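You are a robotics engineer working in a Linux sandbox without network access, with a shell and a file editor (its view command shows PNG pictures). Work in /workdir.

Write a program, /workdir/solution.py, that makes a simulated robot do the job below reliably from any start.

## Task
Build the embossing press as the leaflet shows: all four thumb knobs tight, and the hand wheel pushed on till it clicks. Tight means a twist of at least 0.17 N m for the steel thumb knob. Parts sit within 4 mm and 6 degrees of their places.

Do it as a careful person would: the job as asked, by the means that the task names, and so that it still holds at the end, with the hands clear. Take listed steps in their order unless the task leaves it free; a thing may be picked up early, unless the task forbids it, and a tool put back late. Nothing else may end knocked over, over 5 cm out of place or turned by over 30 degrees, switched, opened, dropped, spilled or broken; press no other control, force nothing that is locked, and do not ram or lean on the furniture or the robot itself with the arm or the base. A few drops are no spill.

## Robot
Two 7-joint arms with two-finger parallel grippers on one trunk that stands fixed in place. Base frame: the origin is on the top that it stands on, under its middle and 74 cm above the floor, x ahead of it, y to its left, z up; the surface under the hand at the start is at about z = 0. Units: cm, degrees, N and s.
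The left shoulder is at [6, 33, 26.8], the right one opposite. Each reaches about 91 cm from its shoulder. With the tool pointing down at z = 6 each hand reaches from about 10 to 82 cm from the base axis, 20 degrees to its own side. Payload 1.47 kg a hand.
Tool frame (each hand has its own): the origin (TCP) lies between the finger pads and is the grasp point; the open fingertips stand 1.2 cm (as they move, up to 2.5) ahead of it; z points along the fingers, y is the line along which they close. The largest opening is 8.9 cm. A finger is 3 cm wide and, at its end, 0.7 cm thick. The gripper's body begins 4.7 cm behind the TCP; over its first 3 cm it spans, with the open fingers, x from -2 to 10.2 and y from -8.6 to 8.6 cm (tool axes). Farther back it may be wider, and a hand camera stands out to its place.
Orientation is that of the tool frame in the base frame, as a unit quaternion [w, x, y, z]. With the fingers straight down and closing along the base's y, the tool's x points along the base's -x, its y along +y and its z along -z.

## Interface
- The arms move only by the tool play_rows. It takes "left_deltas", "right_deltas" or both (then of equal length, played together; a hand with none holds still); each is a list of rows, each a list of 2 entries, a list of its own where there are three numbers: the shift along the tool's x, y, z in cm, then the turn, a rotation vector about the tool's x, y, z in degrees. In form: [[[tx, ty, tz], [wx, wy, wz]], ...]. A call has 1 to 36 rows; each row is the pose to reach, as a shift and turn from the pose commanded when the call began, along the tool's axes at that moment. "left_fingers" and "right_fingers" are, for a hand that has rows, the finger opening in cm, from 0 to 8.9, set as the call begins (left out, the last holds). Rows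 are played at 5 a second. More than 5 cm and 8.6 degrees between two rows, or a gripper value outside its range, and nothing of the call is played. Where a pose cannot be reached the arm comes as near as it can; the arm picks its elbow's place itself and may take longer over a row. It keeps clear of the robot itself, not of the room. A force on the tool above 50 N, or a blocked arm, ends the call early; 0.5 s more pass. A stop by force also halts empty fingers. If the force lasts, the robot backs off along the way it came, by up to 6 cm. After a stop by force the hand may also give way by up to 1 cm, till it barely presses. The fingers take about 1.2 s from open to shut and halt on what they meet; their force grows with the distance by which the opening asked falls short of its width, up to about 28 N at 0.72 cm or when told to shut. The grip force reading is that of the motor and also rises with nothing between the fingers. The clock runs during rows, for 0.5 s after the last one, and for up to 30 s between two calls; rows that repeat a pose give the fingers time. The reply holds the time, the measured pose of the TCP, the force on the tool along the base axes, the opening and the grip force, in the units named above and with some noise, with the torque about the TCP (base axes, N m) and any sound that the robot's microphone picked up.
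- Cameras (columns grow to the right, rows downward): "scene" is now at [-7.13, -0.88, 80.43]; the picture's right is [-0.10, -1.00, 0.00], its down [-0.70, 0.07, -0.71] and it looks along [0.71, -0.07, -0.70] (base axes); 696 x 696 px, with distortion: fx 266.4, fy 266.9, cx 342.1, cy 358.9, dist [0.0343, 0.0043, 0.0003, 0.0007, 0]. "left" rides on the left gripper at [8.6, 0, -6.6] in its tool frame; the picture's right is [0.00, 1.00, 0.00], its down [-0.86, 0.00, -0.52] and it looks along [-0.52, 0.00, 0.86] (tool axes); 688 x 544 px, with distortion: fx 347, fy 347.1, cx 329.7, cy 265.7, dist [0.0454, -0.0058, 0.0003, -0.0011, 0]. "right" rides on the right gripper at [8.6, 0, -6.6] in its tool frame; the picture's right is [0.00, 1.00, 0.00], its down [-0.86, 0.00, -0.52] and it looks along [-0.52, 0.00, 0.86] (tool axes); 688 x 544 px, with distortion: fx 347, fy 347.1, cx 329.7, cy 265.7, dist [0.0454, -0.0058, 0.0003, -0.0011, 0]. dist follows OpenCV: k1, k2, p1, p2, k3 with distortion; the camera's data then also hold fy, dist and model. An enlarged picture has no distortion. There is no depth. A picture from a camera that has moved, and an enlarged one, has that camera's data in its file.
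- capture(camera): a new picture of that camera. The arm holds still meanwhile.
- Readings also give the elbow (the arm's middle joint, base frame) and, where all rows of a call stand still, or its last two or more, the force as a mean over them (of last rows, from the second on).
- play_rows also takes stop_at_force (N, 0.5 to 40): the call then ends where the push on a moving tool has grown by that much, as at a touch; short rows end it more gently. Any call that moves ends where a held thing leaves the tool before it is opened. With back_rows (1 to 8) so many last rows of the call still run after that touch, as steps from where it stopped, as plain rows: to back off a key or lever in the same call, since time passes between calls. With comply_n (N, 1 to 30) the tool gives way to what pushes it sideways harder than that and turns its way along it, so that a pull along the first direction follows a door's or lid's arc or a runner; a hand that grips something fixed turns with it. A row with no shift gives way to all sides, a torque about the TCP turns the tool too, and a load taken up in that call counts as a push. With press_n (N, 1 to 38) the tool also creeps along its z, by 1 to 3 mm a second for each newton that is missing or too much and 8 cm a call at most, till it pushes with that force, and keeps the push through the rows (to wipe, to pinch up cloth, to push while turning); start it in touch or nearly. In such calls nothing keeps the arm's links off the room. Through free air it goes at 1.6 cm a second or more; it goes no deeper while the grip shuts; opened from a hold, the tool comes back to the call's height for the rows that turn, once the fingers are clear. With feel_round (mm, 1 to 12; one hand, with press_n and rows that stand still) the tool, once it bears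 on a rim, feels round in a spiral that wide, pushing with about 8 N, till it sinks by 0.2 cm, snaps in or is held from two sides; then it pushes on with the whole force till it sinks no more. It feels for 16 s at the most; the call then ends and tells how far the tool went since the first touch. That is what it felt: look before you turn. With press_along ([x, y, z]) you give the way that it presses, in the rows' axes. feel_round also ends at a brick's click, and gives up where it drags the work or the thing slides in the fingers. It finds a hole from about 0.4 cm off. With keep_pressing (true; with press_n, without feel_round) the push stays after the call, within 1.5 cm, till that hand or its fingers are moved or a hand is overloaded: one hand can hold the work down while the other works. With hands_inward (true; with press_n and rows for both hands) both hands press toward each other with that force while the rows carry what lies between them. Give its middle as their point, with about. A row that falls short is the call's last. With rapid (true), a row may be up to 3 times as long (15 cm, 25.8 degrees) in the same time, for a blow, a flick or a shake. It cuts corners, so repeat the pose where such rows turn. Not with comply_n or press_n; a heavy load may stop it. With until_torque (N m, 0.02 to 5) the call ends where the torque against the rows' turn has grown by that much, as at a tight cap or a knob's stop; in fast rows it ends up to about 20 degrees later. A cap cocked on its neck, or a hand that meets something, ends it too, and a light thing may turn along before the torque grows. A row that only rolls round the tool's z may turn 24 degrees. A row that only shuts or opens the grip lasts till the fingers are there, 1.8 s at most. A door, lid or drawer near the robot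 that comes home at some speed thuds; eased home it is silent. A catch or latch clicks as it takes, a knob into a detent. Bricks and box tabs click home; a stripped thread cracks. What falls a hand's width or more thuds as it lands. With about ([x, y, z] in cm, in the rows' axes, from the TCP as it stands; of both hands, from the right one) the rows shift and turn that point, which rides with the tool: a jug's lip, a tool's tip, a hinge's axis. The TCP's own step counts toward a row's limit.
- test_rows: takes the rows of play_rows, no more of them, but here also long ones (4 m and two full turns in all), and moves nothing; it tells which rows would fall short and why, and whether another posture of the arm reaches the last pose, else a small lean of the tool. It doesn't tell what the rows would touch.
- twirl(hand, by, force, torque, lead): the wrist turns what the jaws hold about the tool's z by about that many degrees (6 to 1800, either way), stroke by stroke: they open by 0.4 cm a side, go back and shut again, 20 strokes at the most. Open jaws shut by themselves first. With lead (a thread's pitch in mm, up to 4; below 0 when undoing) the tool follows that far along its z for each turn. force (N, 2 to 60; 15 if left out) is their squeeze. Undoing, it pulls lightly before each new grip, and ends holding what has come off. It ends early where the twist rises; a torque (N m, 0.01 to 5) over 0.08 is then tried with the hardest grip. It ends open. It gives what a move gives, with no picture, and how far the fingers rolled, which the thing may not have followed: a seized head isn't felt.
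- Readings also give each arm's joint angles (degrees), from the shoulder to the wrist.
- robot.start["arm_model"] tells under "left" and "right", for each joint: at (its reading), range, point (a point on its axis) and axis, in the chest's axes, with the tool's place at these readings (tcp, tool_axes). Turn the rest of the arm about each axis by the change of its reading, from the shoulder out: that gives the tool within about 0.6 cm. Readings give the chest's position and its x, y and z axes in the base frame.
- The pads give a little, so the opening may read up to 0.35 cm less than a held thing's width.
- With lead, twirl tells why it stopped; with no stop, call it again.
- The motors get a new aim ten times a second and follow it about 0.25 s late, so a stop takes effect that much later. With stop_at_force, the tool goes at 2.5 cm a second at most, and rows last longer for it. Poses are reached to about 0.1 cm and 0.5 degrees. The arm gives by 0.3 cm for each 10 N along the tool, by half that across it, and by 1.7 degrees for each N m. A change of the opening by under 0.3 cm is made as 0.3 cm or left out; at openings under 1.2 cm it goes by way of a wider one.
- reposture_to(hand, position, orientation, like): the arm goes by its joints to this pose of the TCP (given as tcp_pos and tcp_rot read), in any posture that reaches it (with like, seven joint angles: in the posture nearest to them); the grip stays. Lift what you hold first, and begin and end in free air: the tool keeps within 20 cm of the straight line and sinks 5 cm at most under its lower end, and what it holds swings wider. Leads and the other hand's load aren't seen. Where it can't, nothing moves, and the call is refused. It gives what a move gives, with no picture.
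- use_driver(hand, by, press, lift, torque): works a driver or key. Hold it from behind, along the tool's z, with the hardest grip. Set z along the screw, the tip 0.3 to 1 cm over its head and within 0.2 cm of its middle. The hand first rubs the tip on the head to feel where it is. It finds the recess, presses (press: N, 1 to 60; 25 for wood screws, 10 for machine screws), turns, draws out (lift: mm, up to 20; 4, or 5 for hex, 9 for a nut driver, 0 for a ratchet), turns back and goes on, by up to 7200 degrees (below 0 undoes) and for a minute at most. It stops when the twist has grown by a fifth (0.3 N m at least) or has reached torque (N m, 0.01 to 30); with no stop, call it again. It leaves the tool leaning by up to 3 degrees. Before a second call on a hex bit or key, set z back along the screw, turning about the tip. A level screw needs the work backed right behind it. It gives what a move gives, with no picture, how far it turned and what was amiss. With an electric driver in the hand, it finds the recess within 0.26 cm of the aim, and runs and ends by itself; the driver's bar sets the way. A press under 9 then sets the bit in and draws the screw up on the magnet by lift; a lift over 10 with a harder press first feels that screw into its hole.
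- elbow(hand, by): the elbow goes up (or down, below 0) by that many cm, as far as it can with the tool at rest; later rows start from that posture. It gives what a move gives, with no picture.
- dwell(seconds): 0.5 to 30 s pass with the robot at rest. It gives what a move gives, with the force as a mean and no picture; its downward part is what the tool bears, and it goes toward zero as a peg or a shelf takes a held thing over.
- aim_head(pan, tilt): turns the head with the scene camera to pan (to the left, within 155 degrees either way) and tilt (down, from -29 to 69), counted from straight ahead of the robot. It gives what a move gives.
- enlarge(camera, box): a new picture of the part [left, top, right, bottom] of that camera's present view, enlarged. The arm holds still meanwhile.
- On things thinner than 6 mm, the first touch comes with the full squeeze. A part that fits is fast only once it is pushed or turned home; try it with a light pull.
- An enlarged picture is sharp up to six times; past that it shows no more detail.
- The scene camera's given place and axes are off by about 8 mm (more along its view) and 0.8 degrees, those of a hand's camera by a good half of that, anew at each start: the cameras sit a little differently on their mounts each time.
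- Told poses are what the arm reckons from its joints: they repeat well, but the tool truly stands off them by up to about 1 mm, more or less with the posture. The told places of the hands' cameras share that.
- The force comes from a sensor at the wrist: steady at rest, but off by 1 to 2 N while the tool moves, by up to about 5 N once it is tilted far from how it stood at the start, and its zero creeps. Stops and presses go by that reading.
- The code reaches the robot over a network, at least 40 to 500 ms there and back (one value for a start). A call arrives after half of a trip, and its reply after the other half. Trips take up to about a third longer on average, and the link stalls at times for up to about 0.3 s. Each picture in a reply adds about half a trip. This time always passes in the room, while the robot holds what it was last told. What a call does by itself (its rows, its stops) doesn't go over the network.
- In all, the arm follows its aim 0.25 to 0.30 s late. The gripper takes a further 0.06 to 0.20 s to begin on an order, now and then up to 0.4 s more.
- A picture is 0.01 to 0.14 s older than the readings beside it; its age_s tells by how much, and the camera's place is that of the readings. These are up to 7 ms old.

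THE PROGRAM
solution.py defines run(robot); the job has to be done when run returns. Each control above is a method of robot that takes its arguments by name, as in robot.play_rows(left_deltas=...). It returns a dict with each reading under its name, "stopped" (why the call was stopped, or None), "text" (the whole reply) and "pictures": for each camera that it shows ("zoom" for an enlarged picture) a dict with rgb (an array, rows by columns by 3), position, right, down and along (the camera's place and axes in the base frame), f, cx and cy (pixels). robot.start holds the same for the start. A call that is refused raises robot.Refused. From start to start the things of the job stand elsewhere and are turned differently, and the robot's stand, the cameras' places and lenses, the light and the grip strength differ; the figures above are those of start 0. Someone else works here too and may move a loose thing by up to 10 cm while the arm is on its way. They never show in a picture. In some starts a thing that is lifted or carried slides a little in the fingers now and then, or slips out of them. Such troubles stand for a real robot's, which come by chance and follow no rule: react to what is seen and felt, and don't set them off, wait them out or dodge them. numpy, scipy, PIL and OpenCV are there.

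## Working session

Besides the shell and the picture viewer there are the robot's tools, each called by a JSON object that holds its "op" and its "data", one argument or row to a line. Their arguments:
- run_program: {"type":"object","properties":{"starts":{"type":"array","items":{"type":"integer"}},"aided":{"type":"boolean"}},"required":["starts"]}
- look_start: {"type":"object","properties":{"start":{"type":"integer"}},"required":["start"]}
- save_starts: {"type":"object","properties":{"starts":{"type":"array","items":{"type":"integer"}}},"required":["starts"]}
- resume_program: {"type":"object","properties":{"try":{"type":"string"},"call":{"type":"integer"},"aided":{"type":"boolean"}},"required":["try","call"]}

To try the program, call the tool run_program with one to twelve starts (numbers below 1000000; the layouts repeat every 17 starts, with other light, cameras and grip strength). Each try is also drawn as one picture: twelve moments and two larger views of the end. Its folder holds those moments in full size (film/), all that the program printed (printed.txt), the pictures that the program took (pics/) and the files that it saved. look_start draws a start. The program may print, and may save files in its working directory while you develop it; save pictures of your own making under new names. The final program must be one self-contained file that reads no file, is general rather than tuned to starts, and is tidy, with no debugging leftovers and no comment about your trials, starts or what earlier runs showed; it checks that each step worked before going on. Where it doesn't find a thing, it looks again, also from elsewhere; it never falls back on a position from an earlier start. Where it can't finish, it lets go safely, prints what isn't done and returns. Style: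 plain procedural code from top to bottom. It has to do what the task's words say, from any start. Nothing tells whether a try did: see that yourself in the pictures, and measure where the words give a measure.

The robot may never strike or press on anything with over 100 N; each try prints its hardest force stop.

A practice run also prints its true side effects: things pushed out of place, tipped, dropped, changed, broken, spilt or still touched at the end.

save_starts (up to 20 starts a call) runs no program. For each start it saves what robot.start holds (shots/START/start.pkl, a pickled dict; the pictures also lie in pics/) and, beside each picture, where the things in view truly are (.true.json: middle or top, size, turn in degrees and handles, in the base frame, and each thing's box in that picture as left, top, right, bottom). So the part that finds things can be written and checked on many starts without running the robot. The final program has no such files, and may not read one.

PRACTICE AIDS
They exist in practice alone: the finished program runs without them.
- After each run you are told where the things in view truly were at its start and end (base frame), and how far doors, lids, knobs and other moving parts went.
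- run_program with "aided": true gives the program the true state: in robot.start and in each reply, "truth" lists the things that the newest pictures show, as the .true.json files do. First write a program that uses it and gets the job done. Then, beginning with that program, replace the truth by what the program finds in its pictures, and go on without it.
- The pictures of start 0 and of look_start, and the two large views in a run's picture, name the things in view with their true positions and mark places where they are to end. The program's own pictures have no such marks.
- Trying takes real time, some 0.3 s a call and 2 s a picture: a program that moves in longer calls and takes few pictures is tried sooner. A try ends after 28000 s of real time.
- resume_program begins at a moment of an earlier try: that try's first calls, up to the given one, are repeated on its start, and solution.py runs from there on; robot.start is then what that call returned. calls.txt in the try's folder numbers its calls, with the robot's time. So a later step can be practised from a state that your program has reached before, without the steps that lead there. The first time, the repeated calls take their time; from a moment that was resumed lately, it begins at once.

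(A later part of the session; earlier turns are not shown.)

```bash
cd /workdir/dev; cat p1_geometry.py p3_motion.py
```

```text
"""Builds the embossing press of the leaflet, step by step.

Lengths are in cm, angles in degrees, poses are 4 x 4 frames in the robot's base frame.
Each part is found by its colour, then measured by fitting the edges of its model to pictures of the hand cameras.
"""
from functools import cache

import cv2
import numpy as np
from numpy.linalg import inv, norm
from scipy.optimize import least_squares
from scipy.spatial.transform import Rotation

X, Y, Z = np.eye(3)
HANDS = {'left': 1, 'right': -1}
MAT_Z = 1.5
W = {}


class Trouble(Exception):
    """The job cannot be finished."""


class Miss(Trouble):
    """An attempt went wrong, and another may be made."""


# ---------------------------------------------------------------- frames and solids

def turn(axis, degrees):
    return Rotation.from_rotvec(np.asarray(axis, float) * degrees, degrees=True).as_matrix()


def turn_of(axes):
    return Rotation.from_matrix(axes[:3, :3]).as_rotvec(degrees=True)


def frame(place=(0, 0, 0), axes=np.eye(3)):
    T = np.eye(4)
    T[:3, :3], T[:3, 3] = axes, place
    return T


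def nudge(v):
    return frame(v[:3], turn(v[3:], 1))


def raised(T, height):
    return frame(height * Z) @ T


def apply(T, points):
    return np.asarray(points, float) @ T[:3, :3].T + T[:3, 3]


def angle(a, b):
    return np.degrees(np.arccos(np.clip(a @ b, -1, 1)))


def upright(yaw):
    """Tool axes with the fingers straight down; at yaw 180 the camera is on the far side."""
    return turn(Z, yaw) @ np.diag([-1., 1., -1.])


def box(x0, x1, y0, y1, z0, z1):
    low, high = np.array([x0, y0, z0], float), np.array([x1, y1, z1], float)
    return 'box', frame((low + high) / 2), abs(high - low) / 2


def rod(a, b, radius):
    a, b = np.array(a, float), np.array(b, float)
    half = norm(b - a) / 2
    z = (b - a) / (2 * half)
    return 'rod', frame((a + b) / 2, np.stack([X, np.cross(z, X), z], 1)), np.array([radius, radius, half])


def moved(T, solids):
    return [(form, T @ F, half) for form, F, half in solids]


def distance(points, solids):
    """How far each point lies outside the solids (below 0: inside)."""
    best = np.full(len(points), 99.)
    for form, F, half in solids:
        q = abs((points - F[:3, 3]) @ F[:3, :3])
        d = q - half if form == 'box' else np.stack([np.hypot(q[:, 0], q[:, 1]), q[:, 2]], 1) - half[1:]
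        best = np.minimum(best, norm(np.maximum(d, 0), axis=1) + np.minimum(d.max(1), 0))
    return best


def hidden(eye, points, solids, grow=0.):
    """Which points have one of the solids between them and the eye."""
    out = np.zeros(len(points), bool)
    for form, F, half in solids:
        half = half + grow
        o, d = (eye - F[:3, 3]) @ F[:3, :3], (points - eye) @ F[:3, :3] + 1e-9
        a, b = (-half - o) / d, (half - o) / d
        near, far = np.minimum(a, b).max(1), np.maximum(a, b).min(1)
        if form == 'rod':
            A, B = (d[:, :2] ** 2).sum(1), d[:, :2] @ o[:2]
            root = np.sqrt(np.maximum(B * B - A * (o[:2] @ o[:2] - half[0] ** 2), 0))
            near, far = np.maximum(near, (-B - root) / A), np.minimum(far, (-B + root) / A)
        out |= (near < far) & (near < 1) & (far > 0)
    return out


def spread(half, step):
    n = max(1, int(round(2 * half / step)))
    return ((np.arange(n) + .5) / n * 2 - 1) * half


def ring(F, z, radius, step, lobe=0.):
    """Points, tangents and outward directions of a circle, or of an outline with twelve lobes."""
    a = spread(np.pi, min(step / radius, .5))
    out = np.stack([np.cos(a), np.sin(a), 0 * a], 1) @ F[:3, :3].T
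    r = (radius + lobe * np.cos(12 * a))[:, None]
    along = r * np.cross(F[:3, 2], out) - 12 * lobe * np.sin(12 * a)[:, None] * out
    return F[:3, 3] + r * out + z * F[:3, 2], along / norm(along, axis=1)[:, None], out


def skin(solids, step):
    """Points all over the solids' surfaces, their edges included."""
    points = []
    for form, F, half in solids:
        axes = [np.linspace(-h, h, int(2 * h / step) + 2) for h in half]
        q = np.stack(np.meshgrid(*axes), -1).reshape(-1, 3)
        q = q[(abs(q) >= half - 1e-9).any(1)]
        if form == 'rod':
            q[:, :2] *= (abs(q[:, :2]).max(1) / np.maximum(norm(q[:, :2], axis=1), 1e-9))[:, None]
        points.append(apply(F, q))
    return np.vstack(points)


def shape(sharp, plain=(), rims=(), bevel=.02, step=.25):
    """A model: the outer edges of the sharp solids and the rims (x, y, z, radius[, lobe]) are looked for."""
    rows = []
    for form, F, half in sharp:
        if form == 'rod':
            for s in (-1, 1):
                rows += [(p, t, out, s * F[:3, 2]) for p, t, out in zip(*ring(F, s * half[2], half[0], step))]
            continue
        for k, i, j in ((0, 1, 2), (1, 2, 0), (2, 0, 1)):
            for a in (F[:3, i], -F[:3, i]):
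                for b in (F[:3, j], -F[:3, j]):
                    middle = F[:3, 3] + a * half[i] + b * half[j]
                    rows += [(middle + t * F[:3, k], F[:3, k], a, b) for t in spread(half[k] - .1, step)]
    solids = list(sharp) + list(plain)
    P, T, A, B = np.array(rows).reshape(-1, 4, 3).transpose(1, 0, 2)
    outer = (distance(P + .02 * (A - B), solids) > 0) & (distance(P + .02 * (B - A), solids) > 0)
    edges = [np.stack([P, P - bevel * (A + B) / 2 ** .5, T])[:, outer]]
    for x, y, z, radius, *lobe in rims:
        p, t, _ = ring(frame((x, y, 0)), z, radius, step * .6, *lobe)
        edges.append(np.stack([p, p, t]))
    points = skin(solids, .45)
    return dict(solids=solids, edges=np.concatenate(edges, 1), rods=[s for s in sharp if s[0] == 'rod'], step=step,
                skin=points, middle=points.mean(0), radius=norm(points - points.mean(0), axis=1).max(), stand=np.eye(3))


def outline(model, eye):
    """Points and tangents of the edges that are seen from the eye, given in the model's frame."""
    edges = [model['edges']]
    for _, F, half in model['rods']:
        o = (eye - F[:3, 3]) @ F[:3, :3]
        away = np.hypot(o[0], o[1])
        if away > 1.5 * half[0]:
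            z = spread(half[2], model['step'])
            for a in np.arctan2(o[1], o[0]) + np.array([-1, 1]) * np.arccos(half[0] / away):
                p = apply(F, np.outer(z, Z) + half[0] * np.array([np.cos(a), np.sin(a), 0]))
                edges.append(np.stack([p, p, np.tile(F[:3, 2], (len(z), 1))]))
    corner, point, tangent = np.concatenate(edges, 1)
    seen = ~hidden(eye, corner, model['solids'], -.01)
    return point[seen], tangent[seen]


# ---------------------------------------------------------------- the kit and the gripper

POSTS = [(x, y) for y in (-7.8, 7.8) for x in (-2.6, 2.6)]
PINS = [(x, y, .4) for x in (-4.6, 4.6) for y in (-2.8, 2.8)] + [(x, -11.1, .3) for x in (-1.6, 1.6)]
PLATE, POST_TOP, PIN_TOP = 1.2, 9.5, 1.6
SIDEWAYS = turn(X, -90)


def base_model():
    sharp = [box(-7.52, 7.52, -12.32, 9.22, -PLATE, 0)]
    sharp += [rod((x, y, 0), (x, y, POST_TOP - .1), .39) for x, y in POSTS]
    sharp += [rod((x, y, 0), (x, y, PIN_TOP - .2), r) for x, y, r in PINS]
    cleats = [box(s * 7.55, s * 8.55, -3.55, .45, -PLATE, -.3) for s in (-1, 1)]
    cleats += [box(-2, 2, y, y + 1, -PLATE, -.3) for y in (-13.35, 9.25)]
    tips = [(x, y, POST_TOP, .29) for x, y in POSTS] + [(x, y, PIN_TOP, .6 * r) for x, y, r in PINS]
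    model = shape(sharp, cleats, tips, bevel=0)
    corner, point, _ = model['edges']
    point[abs(corner[:, 2]) < 1e-6, 2] -= .09
    return dict(model, paint={'grey': sharp[:1], 'wood': cleats}, repeat=360)


def block_model(height, notch, colour):
    sharp = [box(-3.6, 3.6, -1.1, 1.1, 0, height - notch)]
    if notch:
        sharp += [box(s * .62, s * 3.6, -1.1, 1.1, height - notch, height) for s in (-1, 1)]
    holes = [(x, 0, z, .485) for x in (-2.6, 2.6) for z in (0, height)]
    return dict(shape(sharp, rims=holes), paint={colour: sharp}, repeat=180, body=height / 2)


def roller_model(end, colour):
    body, shaft = rod((0, 0, -6.52), (0, 0, 6.52), 1.4), rod((0, 0, -9.1), (0, 0, end), .57)
    gear = rod((0, 0, -10.1), (0, 0, -9.1), 1.82)
    model = shape([body, shaft], [gear], bevel=.05)
    return dict(model, paint={colour: [body], 'wood': [gear]}, repeat=1, body=0, stand=SIDEWAYS)


def cradle_model():
    return shape([box(-1.4, 1.4, -.5, .5, 0, 1.8)] + [box(s * .62, s * 1.4, -.5, .5, 1.8, 2.7) for s in (-1, 1)])


def table_model():
    top, rib = box(-2.8, 2.8, -5.8, 5.8, 3.1, 3.5), box(-1, 1, -4, 4, 0, 3.1)
    rails = [box(-2.4, 2.4, s * 5.2, s * 5.8, 3.5, 4.4) for s in (-1, 1)]
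    return dict(shape([top, rib] + rails), paint={'white': [top], 'teal': rails}, repeat=180, body=3.3)


def bridge_model():
    plate, handle = box(-3.6, 3.6, -8.9, 8.9, 0, .8), box(-1, 1, -4, 4, .8, 3.4)
    holes = [(x, y, z, .46) for x, y in POSTS for z in (0, .8)]
    model = shape([plate, handle], rims=holes, bevel=.01)
    _, point, _ = model['edges']
    point[point[:, 2] > .9] *= .88, .97, .98
    return dict(model, paint={'teal': [plate, handle]}, repeat=180, body=.4)


def knob_model():
    head, neck = rod((0, 0, .6), (0, 0, 1.7), 1.22), rod((0, 0, 0), (0, 0, .6), .8)
    rims = [(0, 0, .6, 1.225, -.02), (0, 0, 1.7, 1.225, -.02), (0, 0, 1.7, .425), (0, 0, 0, .43)]
    model, face = shape([neck], [head], rims, step=.12), rod((0, 0, 1.65), (0, 0, 1.7), 1.2)
    return dict(model, rods=[head, neck], paint={'steel': [face]}, repeat=30, body=1.15)


def guard_model():
    sharp = [box(-2.6, 2.6, -1.4, 0, 0, 7.6), box(-2.6, 2.6, -1.4, 1.4, 7.6, 8)]
    sharp += [box(s * 2.2, s * 2.6, 0, 1.4, 0, 7.6) for s in (-1, 1)]
    return dict(shape(sharp), paint={'pink': sharp}, repeat=360, body=4)


def wheel_model():
    hub, disc = rod((0, 0, 0), (0, 0, 1.3), 1.4), rod((0, 0, 1.3), (0, 0, 2.9), 2.57)
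    rims = [(0, 0, 1.32, 2.67, -.1), (0, 0, 2.88, 2.67, -.1), (0, 0, 0, .57)]
    return dict(shape([hub], [disc], rims, step=.2), paint={'pink': [hub, disc]}, repeat=30, body=2.1)


# Besides its shape a model has its colours, the turn about its z after which it repeats, and the height of its main body.
KIT = {
    'base': base_model(),
    'cradle': cradle_model(),
    'lower block': block_model(2.6, 1.2, 'teal'),
    'steel roller': roller_model(8.78, 'grey'),
    'feed table': table_model(),
    'tall block': block_model(3.4, 1.2, 'white'),
    'rubber roller': roller_model(10.35, 'black'),
    'pressure block': block_model(1.2, 0, 'black'),
    'bridge': bridge_model(),
    'thumb knob': knob_model(),
    'gear guard': guard_model(),
    'hand wheel': wheel_model(),
}

# The leaflet's steps in their order: the parts' seats in the frame of the press's base.
SEATS = {
    'lower block': [(0, -7.8, 0), (0, 7.8, 0)],
    'steel roller': [(0, 0, 1.97)],
    'feed table': [(-4.6, 0, 0), (4.6, 0, 0)],
    'tall block': [(0, -7.8, 2.6), (0, 7.8, 2.6)],
    'rubber roller': [(0, 0, 5.37)],
    'pressure block': [(0, -7.8, 6), (0, 7.8, 6)],
    'bridge': [(0, 0, 7.2)],
    'thumb knob': [(x, y, 8) for x, y in POSTS],
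    'gear guard': [(0, -10.4, 0)],
    'hand wheel': [(0, 9.1, 5.37)],
}
FASTENED = ('thumb knob', 'hand wheel')


def fingertip(width):
    """How far the fingertips stand ahead of the TCP at this opening."""
    return np.sqrt(5.5 ** 2 - ((width - 1.8) / 2) ** 2) - 3


def gripper(width):
    """The hand's solids in the tool frame: four for its body, wrist and camera, then the fingers."""
    tip, inner, elbow = fingertip(width), width / 2, 5.3 + .37 * width
    solids = [box(-2.4, 2.4, -5, 5, -7.5, -4.7), box(-4.5, 4.5, -5.5, 5.5, -15, -7), rod(-30 * Z, -15 * Z, 5.8),
              box(4, 10.7, -1.6, 1.6, -13, -6.5)]
    for s in (-1, 1):
        solids += [box(-1.5, 1.5, s * inner, s * (inner + .7), tip - 4, tip),
                   box(-.8, .8, s * (inner + .7), s * (inner + 1.35), tip - 4, tip - .85),
                   box(-1.3, 1.3, s * min(inner, 2.2 + inner / 3), s * (inner + 1.9), -4.7, tip - 4),
                   box(-.6, .6, s * inner, s * (inner + elbow + 1.9) / 2, -8, tip - 4.8),
                   box(-.6, .6, s * inner, s * elbow, -8, tip - 6)]
    return solids


@cache
def hand_skin(width):
    return np.vstack([skin(gripper(width)[:4], 1.2), skin(gripper(width)[4:], .5)])


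# ---------------------------------------------------------------- moving

HOME = upright(180)
SCAN = turn(Y, -10) @ HOME
HIGH = 22
STILL = [[0, 0, 0], [0, 0, 0]]


def act(name, **arguments):
    """Works one control and notes the readings and any click."""
    try:
        reply = getattr(W['robot'], name)(**arguments)
    except W['robot'].Refused as reason:
        raise Miss(f'a move was refused: {reason}')
    if 'left_tcp_pos' in reply:
        W['reading'] = reply
    W['clicked'] |= any(line.startswith('heard') and ('snap' in line or 'click' in line)
                        for line in reply['text'].split('\n'))
    if 'left the tool' in str(reply.get('stopped')):
        raise Miss('the part slipped out of the fingers')
    return reply


def reading(hand, name):
    return np.array(W['reading'][f'{hand}_{name}'], float)


def tool(hand):
    return frame(reading(hand, 'tcp_pos'), Rotation.from_quat(np.roll(reading(hand, 'tcp_rot'), -1)).as_matrix())


def opening(hand):
    return float(reading(hand, 'gripper_width'))


def loaded(hand):
    return reading(hand, 'grip_force') > 5 and opening(hand) > .2


def gap(a, b):
    """How far apart two poses are, in cm and in degrees."""
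    return norm(a[:3, 3] - b[:3, 3]), norm(turn_of(inv(a) @ b))


def near(a, b, cm, degrees):
    return bool((np.array(gap(a, b)) < (cm, degrees)).all())


def line(a, b, step=3.5, twist=6.):
    """Poses on the straight way from a to b; the wrist turns by way of its middle position."""
    start, end = (turn_of(T[:3, :3] @ HOME.T) for T in (a, b))
    n = int(max(gap(a, b)[0] / step, norm(end - start) / twist)) + 1
    return [frame(a[:3, 3] + t * (b[:3, 3] - a[:3, 3]), turn(start + t * (end - start), 1) @ HOME)
            for t in np.arange(1, n + 1) / n]


def settle(hand, aim):
    """Keeps track of the pose that the arm was last told: the measured one wanders about it."""
    error = inv(aim) @ tool(hand)
    error = np.append(error[:3, 3], turn_of(error))
    W['aim'][hand] = aim @ nudge(error * np.where(abs(error) > [.25] * 3 + [1] * 3, 1, .2))


def play(hand, poses, fingers=None, **options):
    """Plays the poses, and tells why they were stopped, if they were."""
    if fingers is not None:
        options[hand + '_fingers'] = float(np.clip(fingers, 0, 8.9))
    while poses:
        rows = [inv(W['aim'][hand]) @ T for T in poses[:36]]
        rows = rows[:next((i for i, T in enumerate(rows) if i and norm(turn_of(T)) > 170), 36)]
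        options[hand + '_deltas'] = [[T[:3, 3].tolist(), turn_of(T).tolist()] for T in rows]
        stopped = act('play_rows', **options)['stopped']
        last, poses = poses[len(rows) - 1], poses[len(rows):]
        settle(hand, last)
        if stopped or (poses and not near(tool(hand), last, 1, 2)):
            return stopped or 'fell short'
    return None


def move(hand, *goals, fingers=None, step=3.5, **options):
    """Goes through the goals in straight lines; tells whether the last was reached."""
    poses = [W['aim'][hand]]
    for goal in goals:
        poses += line(poses[-1], goal, step)
    stopped = play(hand, poses[1:] + poses[-1:], fingers, **options)
    return not stopped and near(tool(hand), goals[-1], .6, 2)


def bearing(hand, T):
    """By how much the arm points inward to reach the pose."""
    x, y, _ = T[:3, 3] - 24 * T[:3, 2] - W['shoulder'][hand]
    return np.degrees(np.arctan2(-y * HANDS[hand], x))


def arm_links(hand, joints):
    """How each link of the arm has moved from the model's posture at these joint angles."""
    model, links = W['arms'][hand], [W['chest']]
    for point, axis, change in zip(np.array(model['point']), np.array(model['axis']), joints - model['at']):
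        links.append(links[-1] @ frame(point, turn(axis / norm(axis), change)) @ frame(-point))
    return links


def arm_pose(hand, joints):
    model = W['arms'][hand]
    return arm_links(hand, joints)[-1] @ frame(model['tcp'], np.transpose(model['tool_axes']))


def posture(hand, goal):
    """The joint angles that reach the goal with the elbow over the arm, and the upper arm never turned outward."""
    def miss(joints, T):
        error = inv(T) @ arm_pose(hand, joints)
        return np.r_[error[:3, 3], turn_of(error) / 2, min(joints[0] - 12, -joints[2])]

    joints = np.array([0, 0, 0, 120, 0, 60, 0.])
    for T in line(arm_pose(hand, joints), goal, 25, 35):
        joints = least_squares(miss, joints, args=(T,), method='lm', max_nfev=40).x
    return joints


def roomy(hand, joints):
    """Whether the arm in this posture stays off the wall behind it, the leaflet before its shoulder and the fences."""
    elbow, wrist = (apply(arm_links(hand, joints)[k], W['arms'][hand]['point'][k]) for k in (3, 5))
    room = distance(np.linspace(elbow, wrist), W['fences']) - np.linspace(10, 7)
    return elbow[0] > -7 and joints[1] < 40 + .4 * joints[0] and room.min() > 0


def aloft(T, height=HIGH):
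    return raised(T, max(0, height - T[2, 3]))


def repose(hand, goal):
    """Goes to the goal by the joints, so that the elbow is over the arm; tells whether it got there."""
    joints = posture(hand, goal)
    if not roomy(hand, joints):
        return False
    try:
        act('reposture_to', hand=hand, position=goal[:3, 3].tolist(), like=joints.clip(-174, 174).tolist(),
            orientation=np.roll(Rotation.from_matrix(goal[:3, :3]).as_quat(), 1).tolist())
    except Miss:
        W['aim'][hand] = tool(hand)
        return False
    settle(hand, goal)
    return near(tool(hand), goal, 1, 3)


def swing(hand, goal, height=HIGH):
    """Takes the hand up and to a high pose, if need be by way of an easy pose."""
    if tool(hand)[2, 3] < height - 2 and not rise(hand, height - tool(hand)[2, 3]):
        return False
    easy = frame((48, (goal[1, 3] + tool(hand)[1, 3]) / 2, height + 5), HOME)
    return repose(hand, goal) or (repose(hand, easy) and repose(hand, goal))


def mind_elbow(hand):
    """Lifts the elbow back over the arm where it has drifted outward."""
    outward = turn(Z, -HANDS[hand] * bearing(hand, tool(hand))) @ Y * HANDS[hand]
    if (reading(hand, 'elbow') - W['shoulder'][hand]) @ outward > 5:
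        act('elbow', hand=hand, by=8)


def travel(hand, goal, height):
    """Goes up, across with the TCP at least at that height, and down to the goal."""
    here = W['aim'][hand]
    if norm((goal - here)[:2, 3]) > 1.5 or gap(here, goal)[1] > 15:
        start, end = aloft(here, height), aloft(goal, height)
        ways = line(start, end, 14, 90)
        for way in [[start] + ways[:1]] + [[T] for T in ways[1:]]:
            arrived = move(hand, *way)
            mind_elbow(hand)
            if not arrived:
                return False
    return move(hand, goal)


def reach(hand, goal, fingers):
    """Brings the empty hand to the goal from above."""
    take_turn(hand)
    if not near(tool(hand), goal, 4, 20) and not swing(hand, aloft(goal)):
        return False
    return move(hand, goal, fingers=fingers)


def set_fingers(hand, width):
    rows = 3 + int(abs(width - opening(hand)) * .8)
    act('play_rows', **{hand + '_deltas': [STILL] * rows, hand + '_fingers': float(np.clip(width, 0, 8.9))})


def feel(hand, goal, force, slow=()):
    """Goes straight to the goal, slowly within the given spans of distance from it; tells whether a touch ended it."""
    poses = []
    for T in line(W['aim'][hand], goal, .04, .2)[::-1]:
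        fine = any(least <= gap(T, goal)[0] <= most for least, most in slow)
        if not poses or not near(T, poses[0], .13 if fine else .44, 2):
            poses.insert(0, T)
    return bool(play(hand, poses + [goal], stop_at_force=force))


def press(hand, force, **options):
    """Pushes on from where the tool stands."""
    act('play_rows', press_n=force, **{hand + '_deltas': [STILL] * 3}, **options)
    settle(hand, W['aim'][hand])


def rise(hand, height, **options):
    return move(hand, raised(W['aim'][hand], height), **options)


def park(hand):
    """Takes the hand out of the other one's way."""
    goal = frame((51, W['middle'] + 33 * HANDS[hand], 32), SCAN)
    if gap(tool(hand), goal)[0] > 2:
        swing(hand, goal)


def take_turn(hand):
    park('left' if hand == 'right' else 'right')


def look(hand):
    return make_view(act('capture', camera=hand)['pictures'][hand], hand, tool(hand), opening(hand))
```

```bash
cd /workdir/dev; cat p2_vision.py
```

```text
# ---------------------------------------------------------------- pictures

def make_view(picture, hand, tool, width):
    axes = np.stack([picture['right'], picture['down'], picture['along']], 1)
    image = cv2.GaussianBlur(np.sqrt(picture['rgb'].astype(np.float32)) * 16, (0, 0), .8)
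    view = dict(hand=hand, tool=tool, image=image, dist=picture.get('dist', np.zeros(5)),
                told=frame(picture['position'], Rotation.from_matrix(axes).as_matrix()),
                told_focal=np.array([picture['f'], picture.get('fy', picture['f'])]),
                centre=np.array([picture['cx'], picture['cy']]), hand_solids=moved(tool, gripper(width)[4:]))
    return corrected(view, W['mount'][hand])


def corrected(view, mount):
    """The view with its camera put right by mount: shift, turn, and focal length in per cent."""
    return dict(view, camera=view['told'] @ nudge(mount[:6]), focal=view['told_focal'] * (1 + mount[6] / 100))


def project(view, points):
    """Pixels and depths of points."""
    q = (np.asarray(points, float) - view['camera'][:3, 3]) @ view['camera'][:3, :3]
    x, y = q[:, :2].T / np.maximum(q[:, 2], .1)
    k1, k2, p1, p2, k3 = view['dist']
    r2 = np.minimum(x * x + y * y, 3.)
    g = 1 + r2 * (k1 + r2 * (k2 + r2 * k3))
    bent = np.stack([x * g + 2 * p1 * x * y + p2 * (r2 + 2 * x * x), y * g + p1 * (r2 + 2 * y * y) + 2 * p2 * x * y], 1)
    return bent * view['focal'] + view['centre'], q[:, 2]


def ground(view, pixel, height):
    """Where the pixel's ray meets the level plane at that height."""
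    eye, q = view['camera'][:3, 3], np.append((pixel - view['centre']) / view['focal'], 1)
    for _ in range(4):
        q[:2] += (pixel - project(view, [apply(view['camera'], q)])[0][0]) / view['focal']
    ray = view['camera'][:3, :3] @ q
    return eye + ray * (height - eye[2]) / min(ray[2], -.05)


def in_sight(view, points, cover=()):
    uv, depth = project(view, points)
    ok = (depth > 1) & (uv > 4).all(1) & (uv < np.array(view['image'].shape[1::-1]) - 5).all(1)
    eye = view['camera'][:3, 3]
    return ok & ~hidden(eye, points, view['hand_solids'], .07) & ~hidden(eye, points, cover, -.03)


def sample(image, uv):
    flat = uv.astype(np.float32).reshape(len(uv), -1, 2)
    values = cv2.remap(image, flat[..., 0], flat[..., 1], cv2.INTER_LINEAR, borderMode=cv2.BORDER_REPLICATE)
    return values.reshape(uv.shape[:-1] + image.shape[2:])


def ramp(value, zero, one):
    return np.clip((value - zero) / (one - zero), 0, 1)


def colours(view):
    """For each colour of the kit, how much each pixel shows it, judged against the green mat."""
    if 'colours' not in view:
        r, g, b = 2 * np.log(cv2.GaussianBlur(view['image'], (0, 0), .6).transpose(2, 0, 1) / 16 + .1)
        red, blue = r - g, b - g
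        if view['hand'] not in W['mat']:
            mat = (g > 3.7) & (g < np.percentile(g, 90) - .35) & (red < -.03) & (red > -.33)
            W['mat'][view['hand']] = np.median(red[mat]), np.median(blue[mat]), np.median(g[mat])
        mat_red, mat_blue, level = W['mat'][view['hand']]
        red, blue = red - mat_red, blue - mat_blue
        mat = (abs(red) < .04) & (abs(blue) < .06) & (abs(g - level) < .7)
        light = g - (np.percentile(g[mat], 60) if mat.mean() > .03 else level)
        steel = ramp(red, .05, .11) * ramp(red, .36, .28) * ramp(blue, -.13, -.05)
        view['colours'] = dict(
            steel=steel, grey=steel * ramp(light, -.3, -.1), white=steel * ramp(light, 0, .3),
            black=steel * ramp(light, .1, -.15), teal=ramp(red, -.14, -.26), mat=mat,
            pink=ramp(red, .32, .42) * ramp(blue, -.06, .02), wood=ramp(red, .12, .2) * ramp(blue, -.06, -.14))
    return view['colours']


def match_edges(view, model, T, reach, cover=()):
    """Pairs the model's visible edge points with edges of the picture within reach (cm) of them."""
    point, tangent = outline(model, apply(inv(T), view['camera'][:3, 3]))
    seen = in_sight(view, apply(T, point), cover)
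    if seen.sum() < 3:
        return dict(point=np.zeros((0, 3)), at=np.zeros((0, 2)), normal=np.zeros((0, 2)), scale=np.ones(0), count=0)
    point, tangent = point[seen], tangent[seen]
    uv, depth = project(view, apply(T, point))
    along = project(view, apply(T, point + .01 * tangent))[0] - uv
    along /= norm(along, axis=1)[:, None] + 1e-12
    normal, scale = along[:, ::-1] * [1, -1], view['focal'][0] / depth
    span = max(1.5, reach * np.median(scale))
    s = np.arange(-np.ceil(span) - 2, np.ceil(span) + 2.1, .5)
    strip = sample(view['image'], uv[:, None, None] + s[:, None, None] * normal[:, None, None]
                   + np.array([[-1.5], [0], [1.5]]) * along[:, None, None])
    across = norm(strip[:, 2:].mean(2) - strip[:, :-2].mean(2), axis=2)
    lengthwise = norm(strip[:, 1:-1, 2] - strip[:, 1:-1, 0], axis=2) / 3
    s = s[1:-1]
    peak = (across >= np.roll(across, 1, 1)) & (across > np.roll(across, -1, 1)) & (abs(s) <= span)
    merit = peak * (across > 2.5) * (across > 2 * lengthwise) * np.minimum(across, 30) ** .5 * np.exp(-(s / span) ** 2)
    i, k = np.arange(len(uv)), merit.argmax(1).clip(1, len(s) - 2)
    a, b, c = across[i, k - 1], across[i, k], across[i, k + 1]
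    at = uv + (s[k] + .25 * (a - c) / np.minimum(a - 2 * b + c, -1e-6))[:, None] * normal
    found = merit[i, k] > 0
    return dict(point=point[found], at=at[found], normal=normal[found], scale=scale[found], count=len(point))


def misfit(view, T, match):
    return ((project(view, apply(T, match['point']))[0] - match['at']) * match['normal']).sum(1) / match['scale']


def adjust(x, leeway, misfits, reach):
    """Robust least squares for x, which is expected within leeway of zero."""
    r = misfits(x)
    J = np.stack([(misfits(x + e * 1e-3) - r) / 1e-3 for e in np.eye(len(x))], 1)
    prior, step = 1 / np.asarray(leeway, float) ** 2, np.zeros(len(x))
    for _ in range(6):
        weight = 1 / (1 + ((r + J @ step) / (reach / 3)) ** 2) / max(.07, reach / 2) ** 2
        step = np.linalg.solve(J.T @ (J * weight[:, None]) + np.diag(prior), -J.T @ (weight * r) - prior * x)
    return x + step


def fit(views, kind, T, leeway, reach, cover=(), axes=None):
    """Fits a thing's pose to the views, and tells which share of its edges is then borne out.

    leeway holds three shifts and three turns about the thing's middle, along the given axes or the base's.
    """
    model = KIT[kind]
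    pivot = frame(apply(T, model['middle']), np.eye(3) if axes is None else axes)
    inner, x = inv(pivot) @ T, np.zeros(6)
    for reach in [r for r in (1, .7, .5, .35, .25, .17, .12, .08, .07) if r <= reach]:
        matches = [match_edges(view, model, pivot @ nudge(x) @ inner, reach, cover) for view in views]

        def misfits(x):
            return np.concatenate([misfit(v, pivot @ nudge(x) @ inner, m) for v, m in zip(views, matches)])

        x = adjust(x, leeway, misfits, reach)
    close = np.maximum(.06, 1 / np.concatenate([m['scale'] for m in matches]))
    return pivot @ nudge(x) @ inner, (abs(misfits(x)) < close).sum() / max(25, sum(m['count'] for m in matches))


def silhouettes(view, model, T):
    """For each of the model's colours, the outlines in the picture of the solids that have it."""
    return {colour: [cv2.convexHull(project(view, apply(T, skin([solid], 99 if solid[0] == 'box' else .6)))[0]
                                    .astype(np.float32))[:, 0] for solid in solids]
            for colour, solids in model['paint'].items()}


def colour_match(view, kind, T, slack, cover=()):
    """How well the thing's colours fill its outline and end there, at the best place within slack pixels of T."""
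    hulls = silhouettes(view, KIT[kind], T)
    corners = np.vstack([hull for group in hulls.values() for hull in group])
    depth = project(view, [T[:3, 3]])[1][0]
    rim = int(np.clip(.45 * view['focal'][0] / max(depth, 1), 2, 30))
    low, high = np.floor(corners.min(0)).astype(int) - rim, np.ceil(corners.max(0)).astype(int) + rim
    size = tuple(high - low + 1)
    if max(size) > 900:
        return 0., T
    score, total, taken = 0., 1e-6, np.zeros(size[::-1], np.uint8)
    for colour in reversed(hulls):
        inside = np.zeros_like(taken)
        for hull in hulls[colour]:
            cv2.fillConvexPoly(inside, np.round((hull - low) * 8).astype(np.int32), 1, shift=3)
        around = cv2.dilate(inside, cv2.getStructuringElement(cv2.MORPH_ELLIPSE, (2 * rim + 1,) * 2)) - inside
        stencil = (inside - .5 * around * min(2., inside.sum() / max(1, around.sum()))) * (1 - taken)
        taken |= inside
        shift = np.float32([[1, 0, slack - low[0]], [0, 1, slack - low[1]]])
        window = cv2.warpAffine(colours(view)[colour], shift, (size[0] + 2 * slack, size[1] + 2 * slack))
        score = score + cv2.matchTemplate(window, stencil.astype(np.float32), cv2.TM_CCORR)
        total += np.maximum(stencil, 0).sum()
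    _, best, _, place = cv2.minMaxLoc(score / total)
    middle = apply(T, KIT[kind]['middle'])
    there = ground(view, project(view, [middle])[0][0] + np.array(place) - slack, middle[2])
    return best, frame(there - middle) @ T


def in_its_colours(views, kind, T, cover):
    """From 0 to 1: whether each painted piece of a thing in this pose shows its colour."""
    model, merit = KIT[kind], 1.
    for colour, solids in model['paint'].items():
        points, shown = apply(T, skin(model['solids'] if colour == 'steel' else solids, .5)), [[.5] * 5]
        for view in views:
            seen = points[in_sight(view, points, list(cover) + moved(T, model['solids']))]
            if len(seen):
                shown.append(sample(colours(view)[shade(colour)], project(view, seen)[0]))
        merit *= ramp(np.concatenate(shown).mean(), 0, .5)
    return merit


def resting(kind, axes, place, floor=MAT_Z):
    """The pose of a thing that lies on the floor with these axes and its middle over the place."""
    points = KIT[kind]['skin'] @ axes.T
    return frame(np.append(place[:2] - points.mean(0)[:2], floor - points[:, 2].min()), axes)


def mat_outline(view):
    mask = cv2.morphologyEx(colours(view)['mat'].astype(np.uint8), cv2.MORPH_OPEN, np.ones((5, 5), np.uint8))
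    _, labels, stats, _ = cv2.connectedComponentsWithStats(mask)
    areas = stats[:, 4] * (np.arange(len(stats)) > 0)
    return cv2.convexHull(np.argwhere((areas >= .1 * areas.max())[labels])[:, ::-1].astype(np.float32))


ON_MAT = (3, 3, .01, .1, .1, 30)
WAYS = np.array([way / norm(way) for way in np.mgrid[-2:3, -2:3, :3].reshape(3, -1).T
                 if np.gcd.reduce(way) == 1 and tuple(way[::-1]) > (0, 0, 0) and way @ way < 6])


def search(view, kind, cover=()):
    """All the places where the view shows a thing of this kind lying, as (merit, pose), the best first."""
    model, found = KIT[kind], []
    mask = (colours(view)[next(iter(model['paint']))] > .5).astype(np.uint8)
    mask = cv2.morphologyEx(mask, cv2.MORPH_OPEN, np.ones((3, 3), np.uint8))
    _, _, stats, middles = cv2.connectedComponentsWithStats(mask)
    sides = np.sort(np.ptp(skin(next(iter(model['paint'].values())), 99), axis=0))
    floor, mat = MAT_Z + (.58 if 'roller' in kind else 0), mat_outline(view)
    for (_, _, width, height, area), middle in zip(stats[1:], middles[1:]):
        place = ground(view, middle, MAT_Z + 1.5)
        scale = view['focal'][0] / project(view, [place])[1][0]
        share = area / scale ** 2 / (sides[1] * sides[2])
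        if not .25 < share < 6 or cv2.pointPolygonTest(mat, tuple(middle), True) < -2 * scale:
            continue
        slack = int(max(1.5 * scale, (max(width, height) - sides[1] * scale) / 2))
        tries = [colour_match(view, kind, resting(kind, turn(Z, yaw) @ model['stand'], place, floor), slack)
                 for yaw in range(0, 360 if 'roller' in kind else model['repeat'], 10)]
        for score, T in sorted(tries, key=lambda t: -t[0])[:6]:
            if score > .35:
                T, share = fit([view], kind, T, ON_MAT, .7, cover)
                share *= ramp(in_sight(view, apply(T, model['skin'])).mean(), .5, .95) * in_its_colours([view], kind, T, ())
                found.append((share * colour_match(view, kind, T, 2)[0], T))
    return sorted(found, key=lambda t: -t[0])


def shade(colour):
    """The colour that covers this one both in the light and in the shade."""
    return 'steel' if colour in ('white', 'grey') else colour


def colour_gate(view, kind):
    return np.max([colours(view)[shade(colour)] for colour in KIT[kind]['paint']], 0)


def fill(view, points):
    """The pixels within the outline of those of the points that lie before the camera."""
    uv, depth = project(view, points)
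    mask = np.zeros(view['image'].shape[:2], np.uint8)
    return cv2.fillConvexPoly(mask, cv2.convexHull(uv[depth > 1.5].astype(np.int32)), 1) if (depth > 1.5).any() else mask


def strange_edges(view, kind, things):
    """Per pixel, the doubled direction of an edge in the kind's colours that none of the known things explains."""
    image, cover = view['image'], solids_of(things)
    edge = cv2.Canny(image.clip(0, 255).astype(np.uint8), 14, 28, L2gradient=True) // 255
    for other, T in things:
        points = apply(T, outline(KIT[other], apply(inv(T), view['camera'][:3, 3]))[0])
        for pixel in project(view, points[in_sight(view, points, cover)])[0]:
            cv2.circle(edge, pixel.round().astype(int).tolist(), 3, 0, -1)
    slope = ((cv2.Sobel(image, -1, 1, 0) + 1j * cv2.Sobel(image, -1, 0, 1)) ** 2).sum(2)
    return -slope / (abs(slope) + 1e-6) * edge * cv2.dilate(colour_gate(view, kind), np.ones((5, 5), np.uint8))


def edge_cloud(views, kind, points, blur, things, beyond):
    """For each point in space: how well the views show an edge there along each of WAYS, and the thing's middle."""
    _, board, half = W['board']
    mat = apply(board, skin([box(*np.outer(half - (.8, .8, 0), (-1, 1)).ravel()[:4], half[2], half[2])], 2))
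    doubled, weights, likely, seen = [], [], 0., 0.
    for view in views:
        fingers = np.max([fill(view, skin([solid], .7)) for solid in view['hand_solids']], 0)
        clear = 1 - cv2.dilate(fingers, np.ones((7, 7), np.uint8))
        edge = strange_edges(view, kind, things) * clear * np.maximum(fill(view, mat), beyond)
        scale = view['focal'][0] / norm(view['camera'][:3, 3] - points.mean((0, 1, 2)))
        fine, wide = blur * scale, (.3 * KIT[kind]['radius'] + .4) * scale
        maps = [cv2.GaussianBlur(part.astype(np.float32), (0, 0), fine) * fine * 2.5 for part in (edge.real, edge.imag)]
        busy = np.minimum(cv2.GaussianBlur(abs(edge).astype(np.float32), (0, 0), wide) * wide * 2, 1)
        maps += [np.log(.1 + busy * cv2.GaussianBlur(colour_gate(view, kind), (0, 0), .5 * scale)), np.ones_like(busy)]
        uv = project(view, points.reshape(-1, 3))[0].astype(np.float32).reshape(len(points), -1, 2)
        values = cv2.remap(np.dstack(maps) * clear[..., None], uv, None, cv2.INTER_LINEAR).reshape(*points.shape[:3], 4)
        likely, seen = likely + values[..., 2] + values[..., 3], seen + values[..., 3:]
        flat = (WAYS @ view['camera'][:3, 0] + 1j * WAYS @ view['camera'][:3, 1]) ** 2
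        doubled.append(values[..., :2].clip(-1, 1))
        weights += [flat.real, flat.imag]
    doubled = np.concatenate(doubled, 3) * 80 / np.maximum(seen, 3)
    return np.array([(doubled @ weight).astype(np.int8) for weight in np.float32(weights).T]), likely


def postures(kind):
    """Every way that a thing may lie: its axes, and the edges then seen from above, counted from its middle."""
    model, found = KIT[kind], []
    for tilt in range(0, 181, 15):
        spins = max(1, round(model['repeat'] * np.sin(np.radians(tilt)) / 15)) if model['repeat'] > 30 else 1
        for spin in np.arange(spins) * model['repeat'] / spins:
            axes = turn(X, tilt) @ turn(Z, spin)
            eyes = [model['middle'] + (25 * Z + side) @ axes for side in (10 * X, -10 * X, 10 * Y, -10 * Y)]
            edges = np.concatenate([outline(model, eye) for eye in eyes], 1)
            point, tangent = edges[:, np.linspace(0, edges.shape[1] - 1, 70).astype(int)]
            for yaw in range(0, 360 if tilt % 180 else model['repeat'], 10):
                R = turn(Z, yaw) @ axes
                found.append((R, (point - model['middle']) @ R.T, tangent @ R.T))
    return found


def guess_poses(views, kind, place, things, beyond):
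    """Tries a thing in every posture round the place against the strange edges, and gives the likeliest poses.

    beyond is the weight of edges outside the mat; at 1 the thing is tried beside the mat, else on it.
    """
    model, lies = KIT[kind], postures(kind)
    blur = np.clip(.075 * model['radius'], .2, .55)
    cells = np.indices([int(span / blur) for span in (34, 34, 14)]).transpose(1, 2, 3, 0)
    points = cells * blur + (place[0] - 17, place[1] - 17, .4)
    cloud, likely = edge_cloud(views, kind, points, blur, things, beyond)
    margin, room = int(model['radius'] / blur) + 2, 16000000 // len(lies)
    cloud = np.pad(cloud, [(0, 0)] + [(margin, margin)] * 3)
    even = (cells.sum(3) % 2 == 0) & ((cells[..., 2] % 2 == 0) | (model['repeat'] <= 30))
    cells, points, likely = cells[even], points[even], likely[even]
    tried = np.flatnonzero((distance(points * (1, 1, 0), [W['board']]) < .5) == (beyond < 1))
    tried = tried[np.argsort(-likely[tried])[:3 * room]]
    tried = tried[distance(points[tried], solids_of(things) + [W['board']]) > .3][:room]
    starts, best = (cells[tried] + margin) @ cloud.strides[1:], np.zeros(len(tried), int)
    for k, (_, point, tangent) in enumerate(lies):
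        steps = np.c_[abs(tangent @ WAYS.T).argmax(1), np.round(point / blur)].astype(int) @ cloud.strides
        scores = cloud.ravel().take(steps[:, None] + starts).sum(0, dtype=np.int16)
        best = np.maximum(best, scores.astype(int) * len(lies) + k)
    guesses = []
    for k in np.argsort(-best)[:2500]:
        middle, R = points[tried[k]], lies[best[k] % len(lies)][0]
        T = frame(middle - R @ model['middle'], R)
        rivals = [G for G in guesses if norm(apply(G, model['middle']) - middle) < .5 * model['radius'] + .7]
        if len(guesses) < 16 and len(rivals) < 4 and not any(alike(kind, G, T, 1.5, 19) for G in rivals):
            guesses.append(T)
    return guesses


def alike(kind, a, b, cm, degrees):
    """Whether two poses are nearly the same, a turn of the thing into itself aside."""
    spins = range(0, 360, KIT[kind]['repeat'] if KIT[kind]['repeat'] > 30 else 4)
    return norm((a - b)[:3, 3]) < cm and any(near(a, b @ frame(axes=turn(Z, spin)), cm, degrees) for spin in spins)


def evidence(views, kind, T, cover):
    """How strongly edges and colours speak for a thing in this pose."""
    model, count = KIT[kind], 0.
    for view in views:
        match = match_edges(view, model, T, .08, cover)
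        count += (abs(misfit(view, T, match)) < np.maximum(.06, 1 / match['scale'])).sum() - .35 * match['count']
    sunk = (distance(apply(T, model['skin']), cover) < -.3).mean()
    return count * in_its_colours(views, kind, T, cover) * max(.4, ramp(sunk, .1, 0))


def locate(views, kind, guesses, cover):
    """Fits the guesses, and the best of them turned over; gives the winner with the share of its edges borne out."""
    def refined(T):
        T, share = fit(views, kind, T, (1, 1, 1, 15, 15, 15), min(.7, .2 * KIT[kind]['radius']), cover)
        return evidence(views, kind, T, cover), share, T

    found = sorted((refined(T) for T in guesses), key=lambda t: -t[0])
    body = KIT[kind]['body'] * Z
    for axis, degrees in ((X, 90), (X, 180), (X, 270), (Y, 180), (Z, 180), (Z, 15)):
        found.append(refined(found[0][2] @ frame(body, turn(axis, degrees)) @ frame(-body)))
    merit, share, T = max(found, key=lambda t: t[0] * (1 + .03 * t[2][2, 2]))
    return T, share * (merit > 40)


def solids_of(things):
    return [solid for kind, T in things for solid in moved(T, KIT[kind]['solids'])]
```

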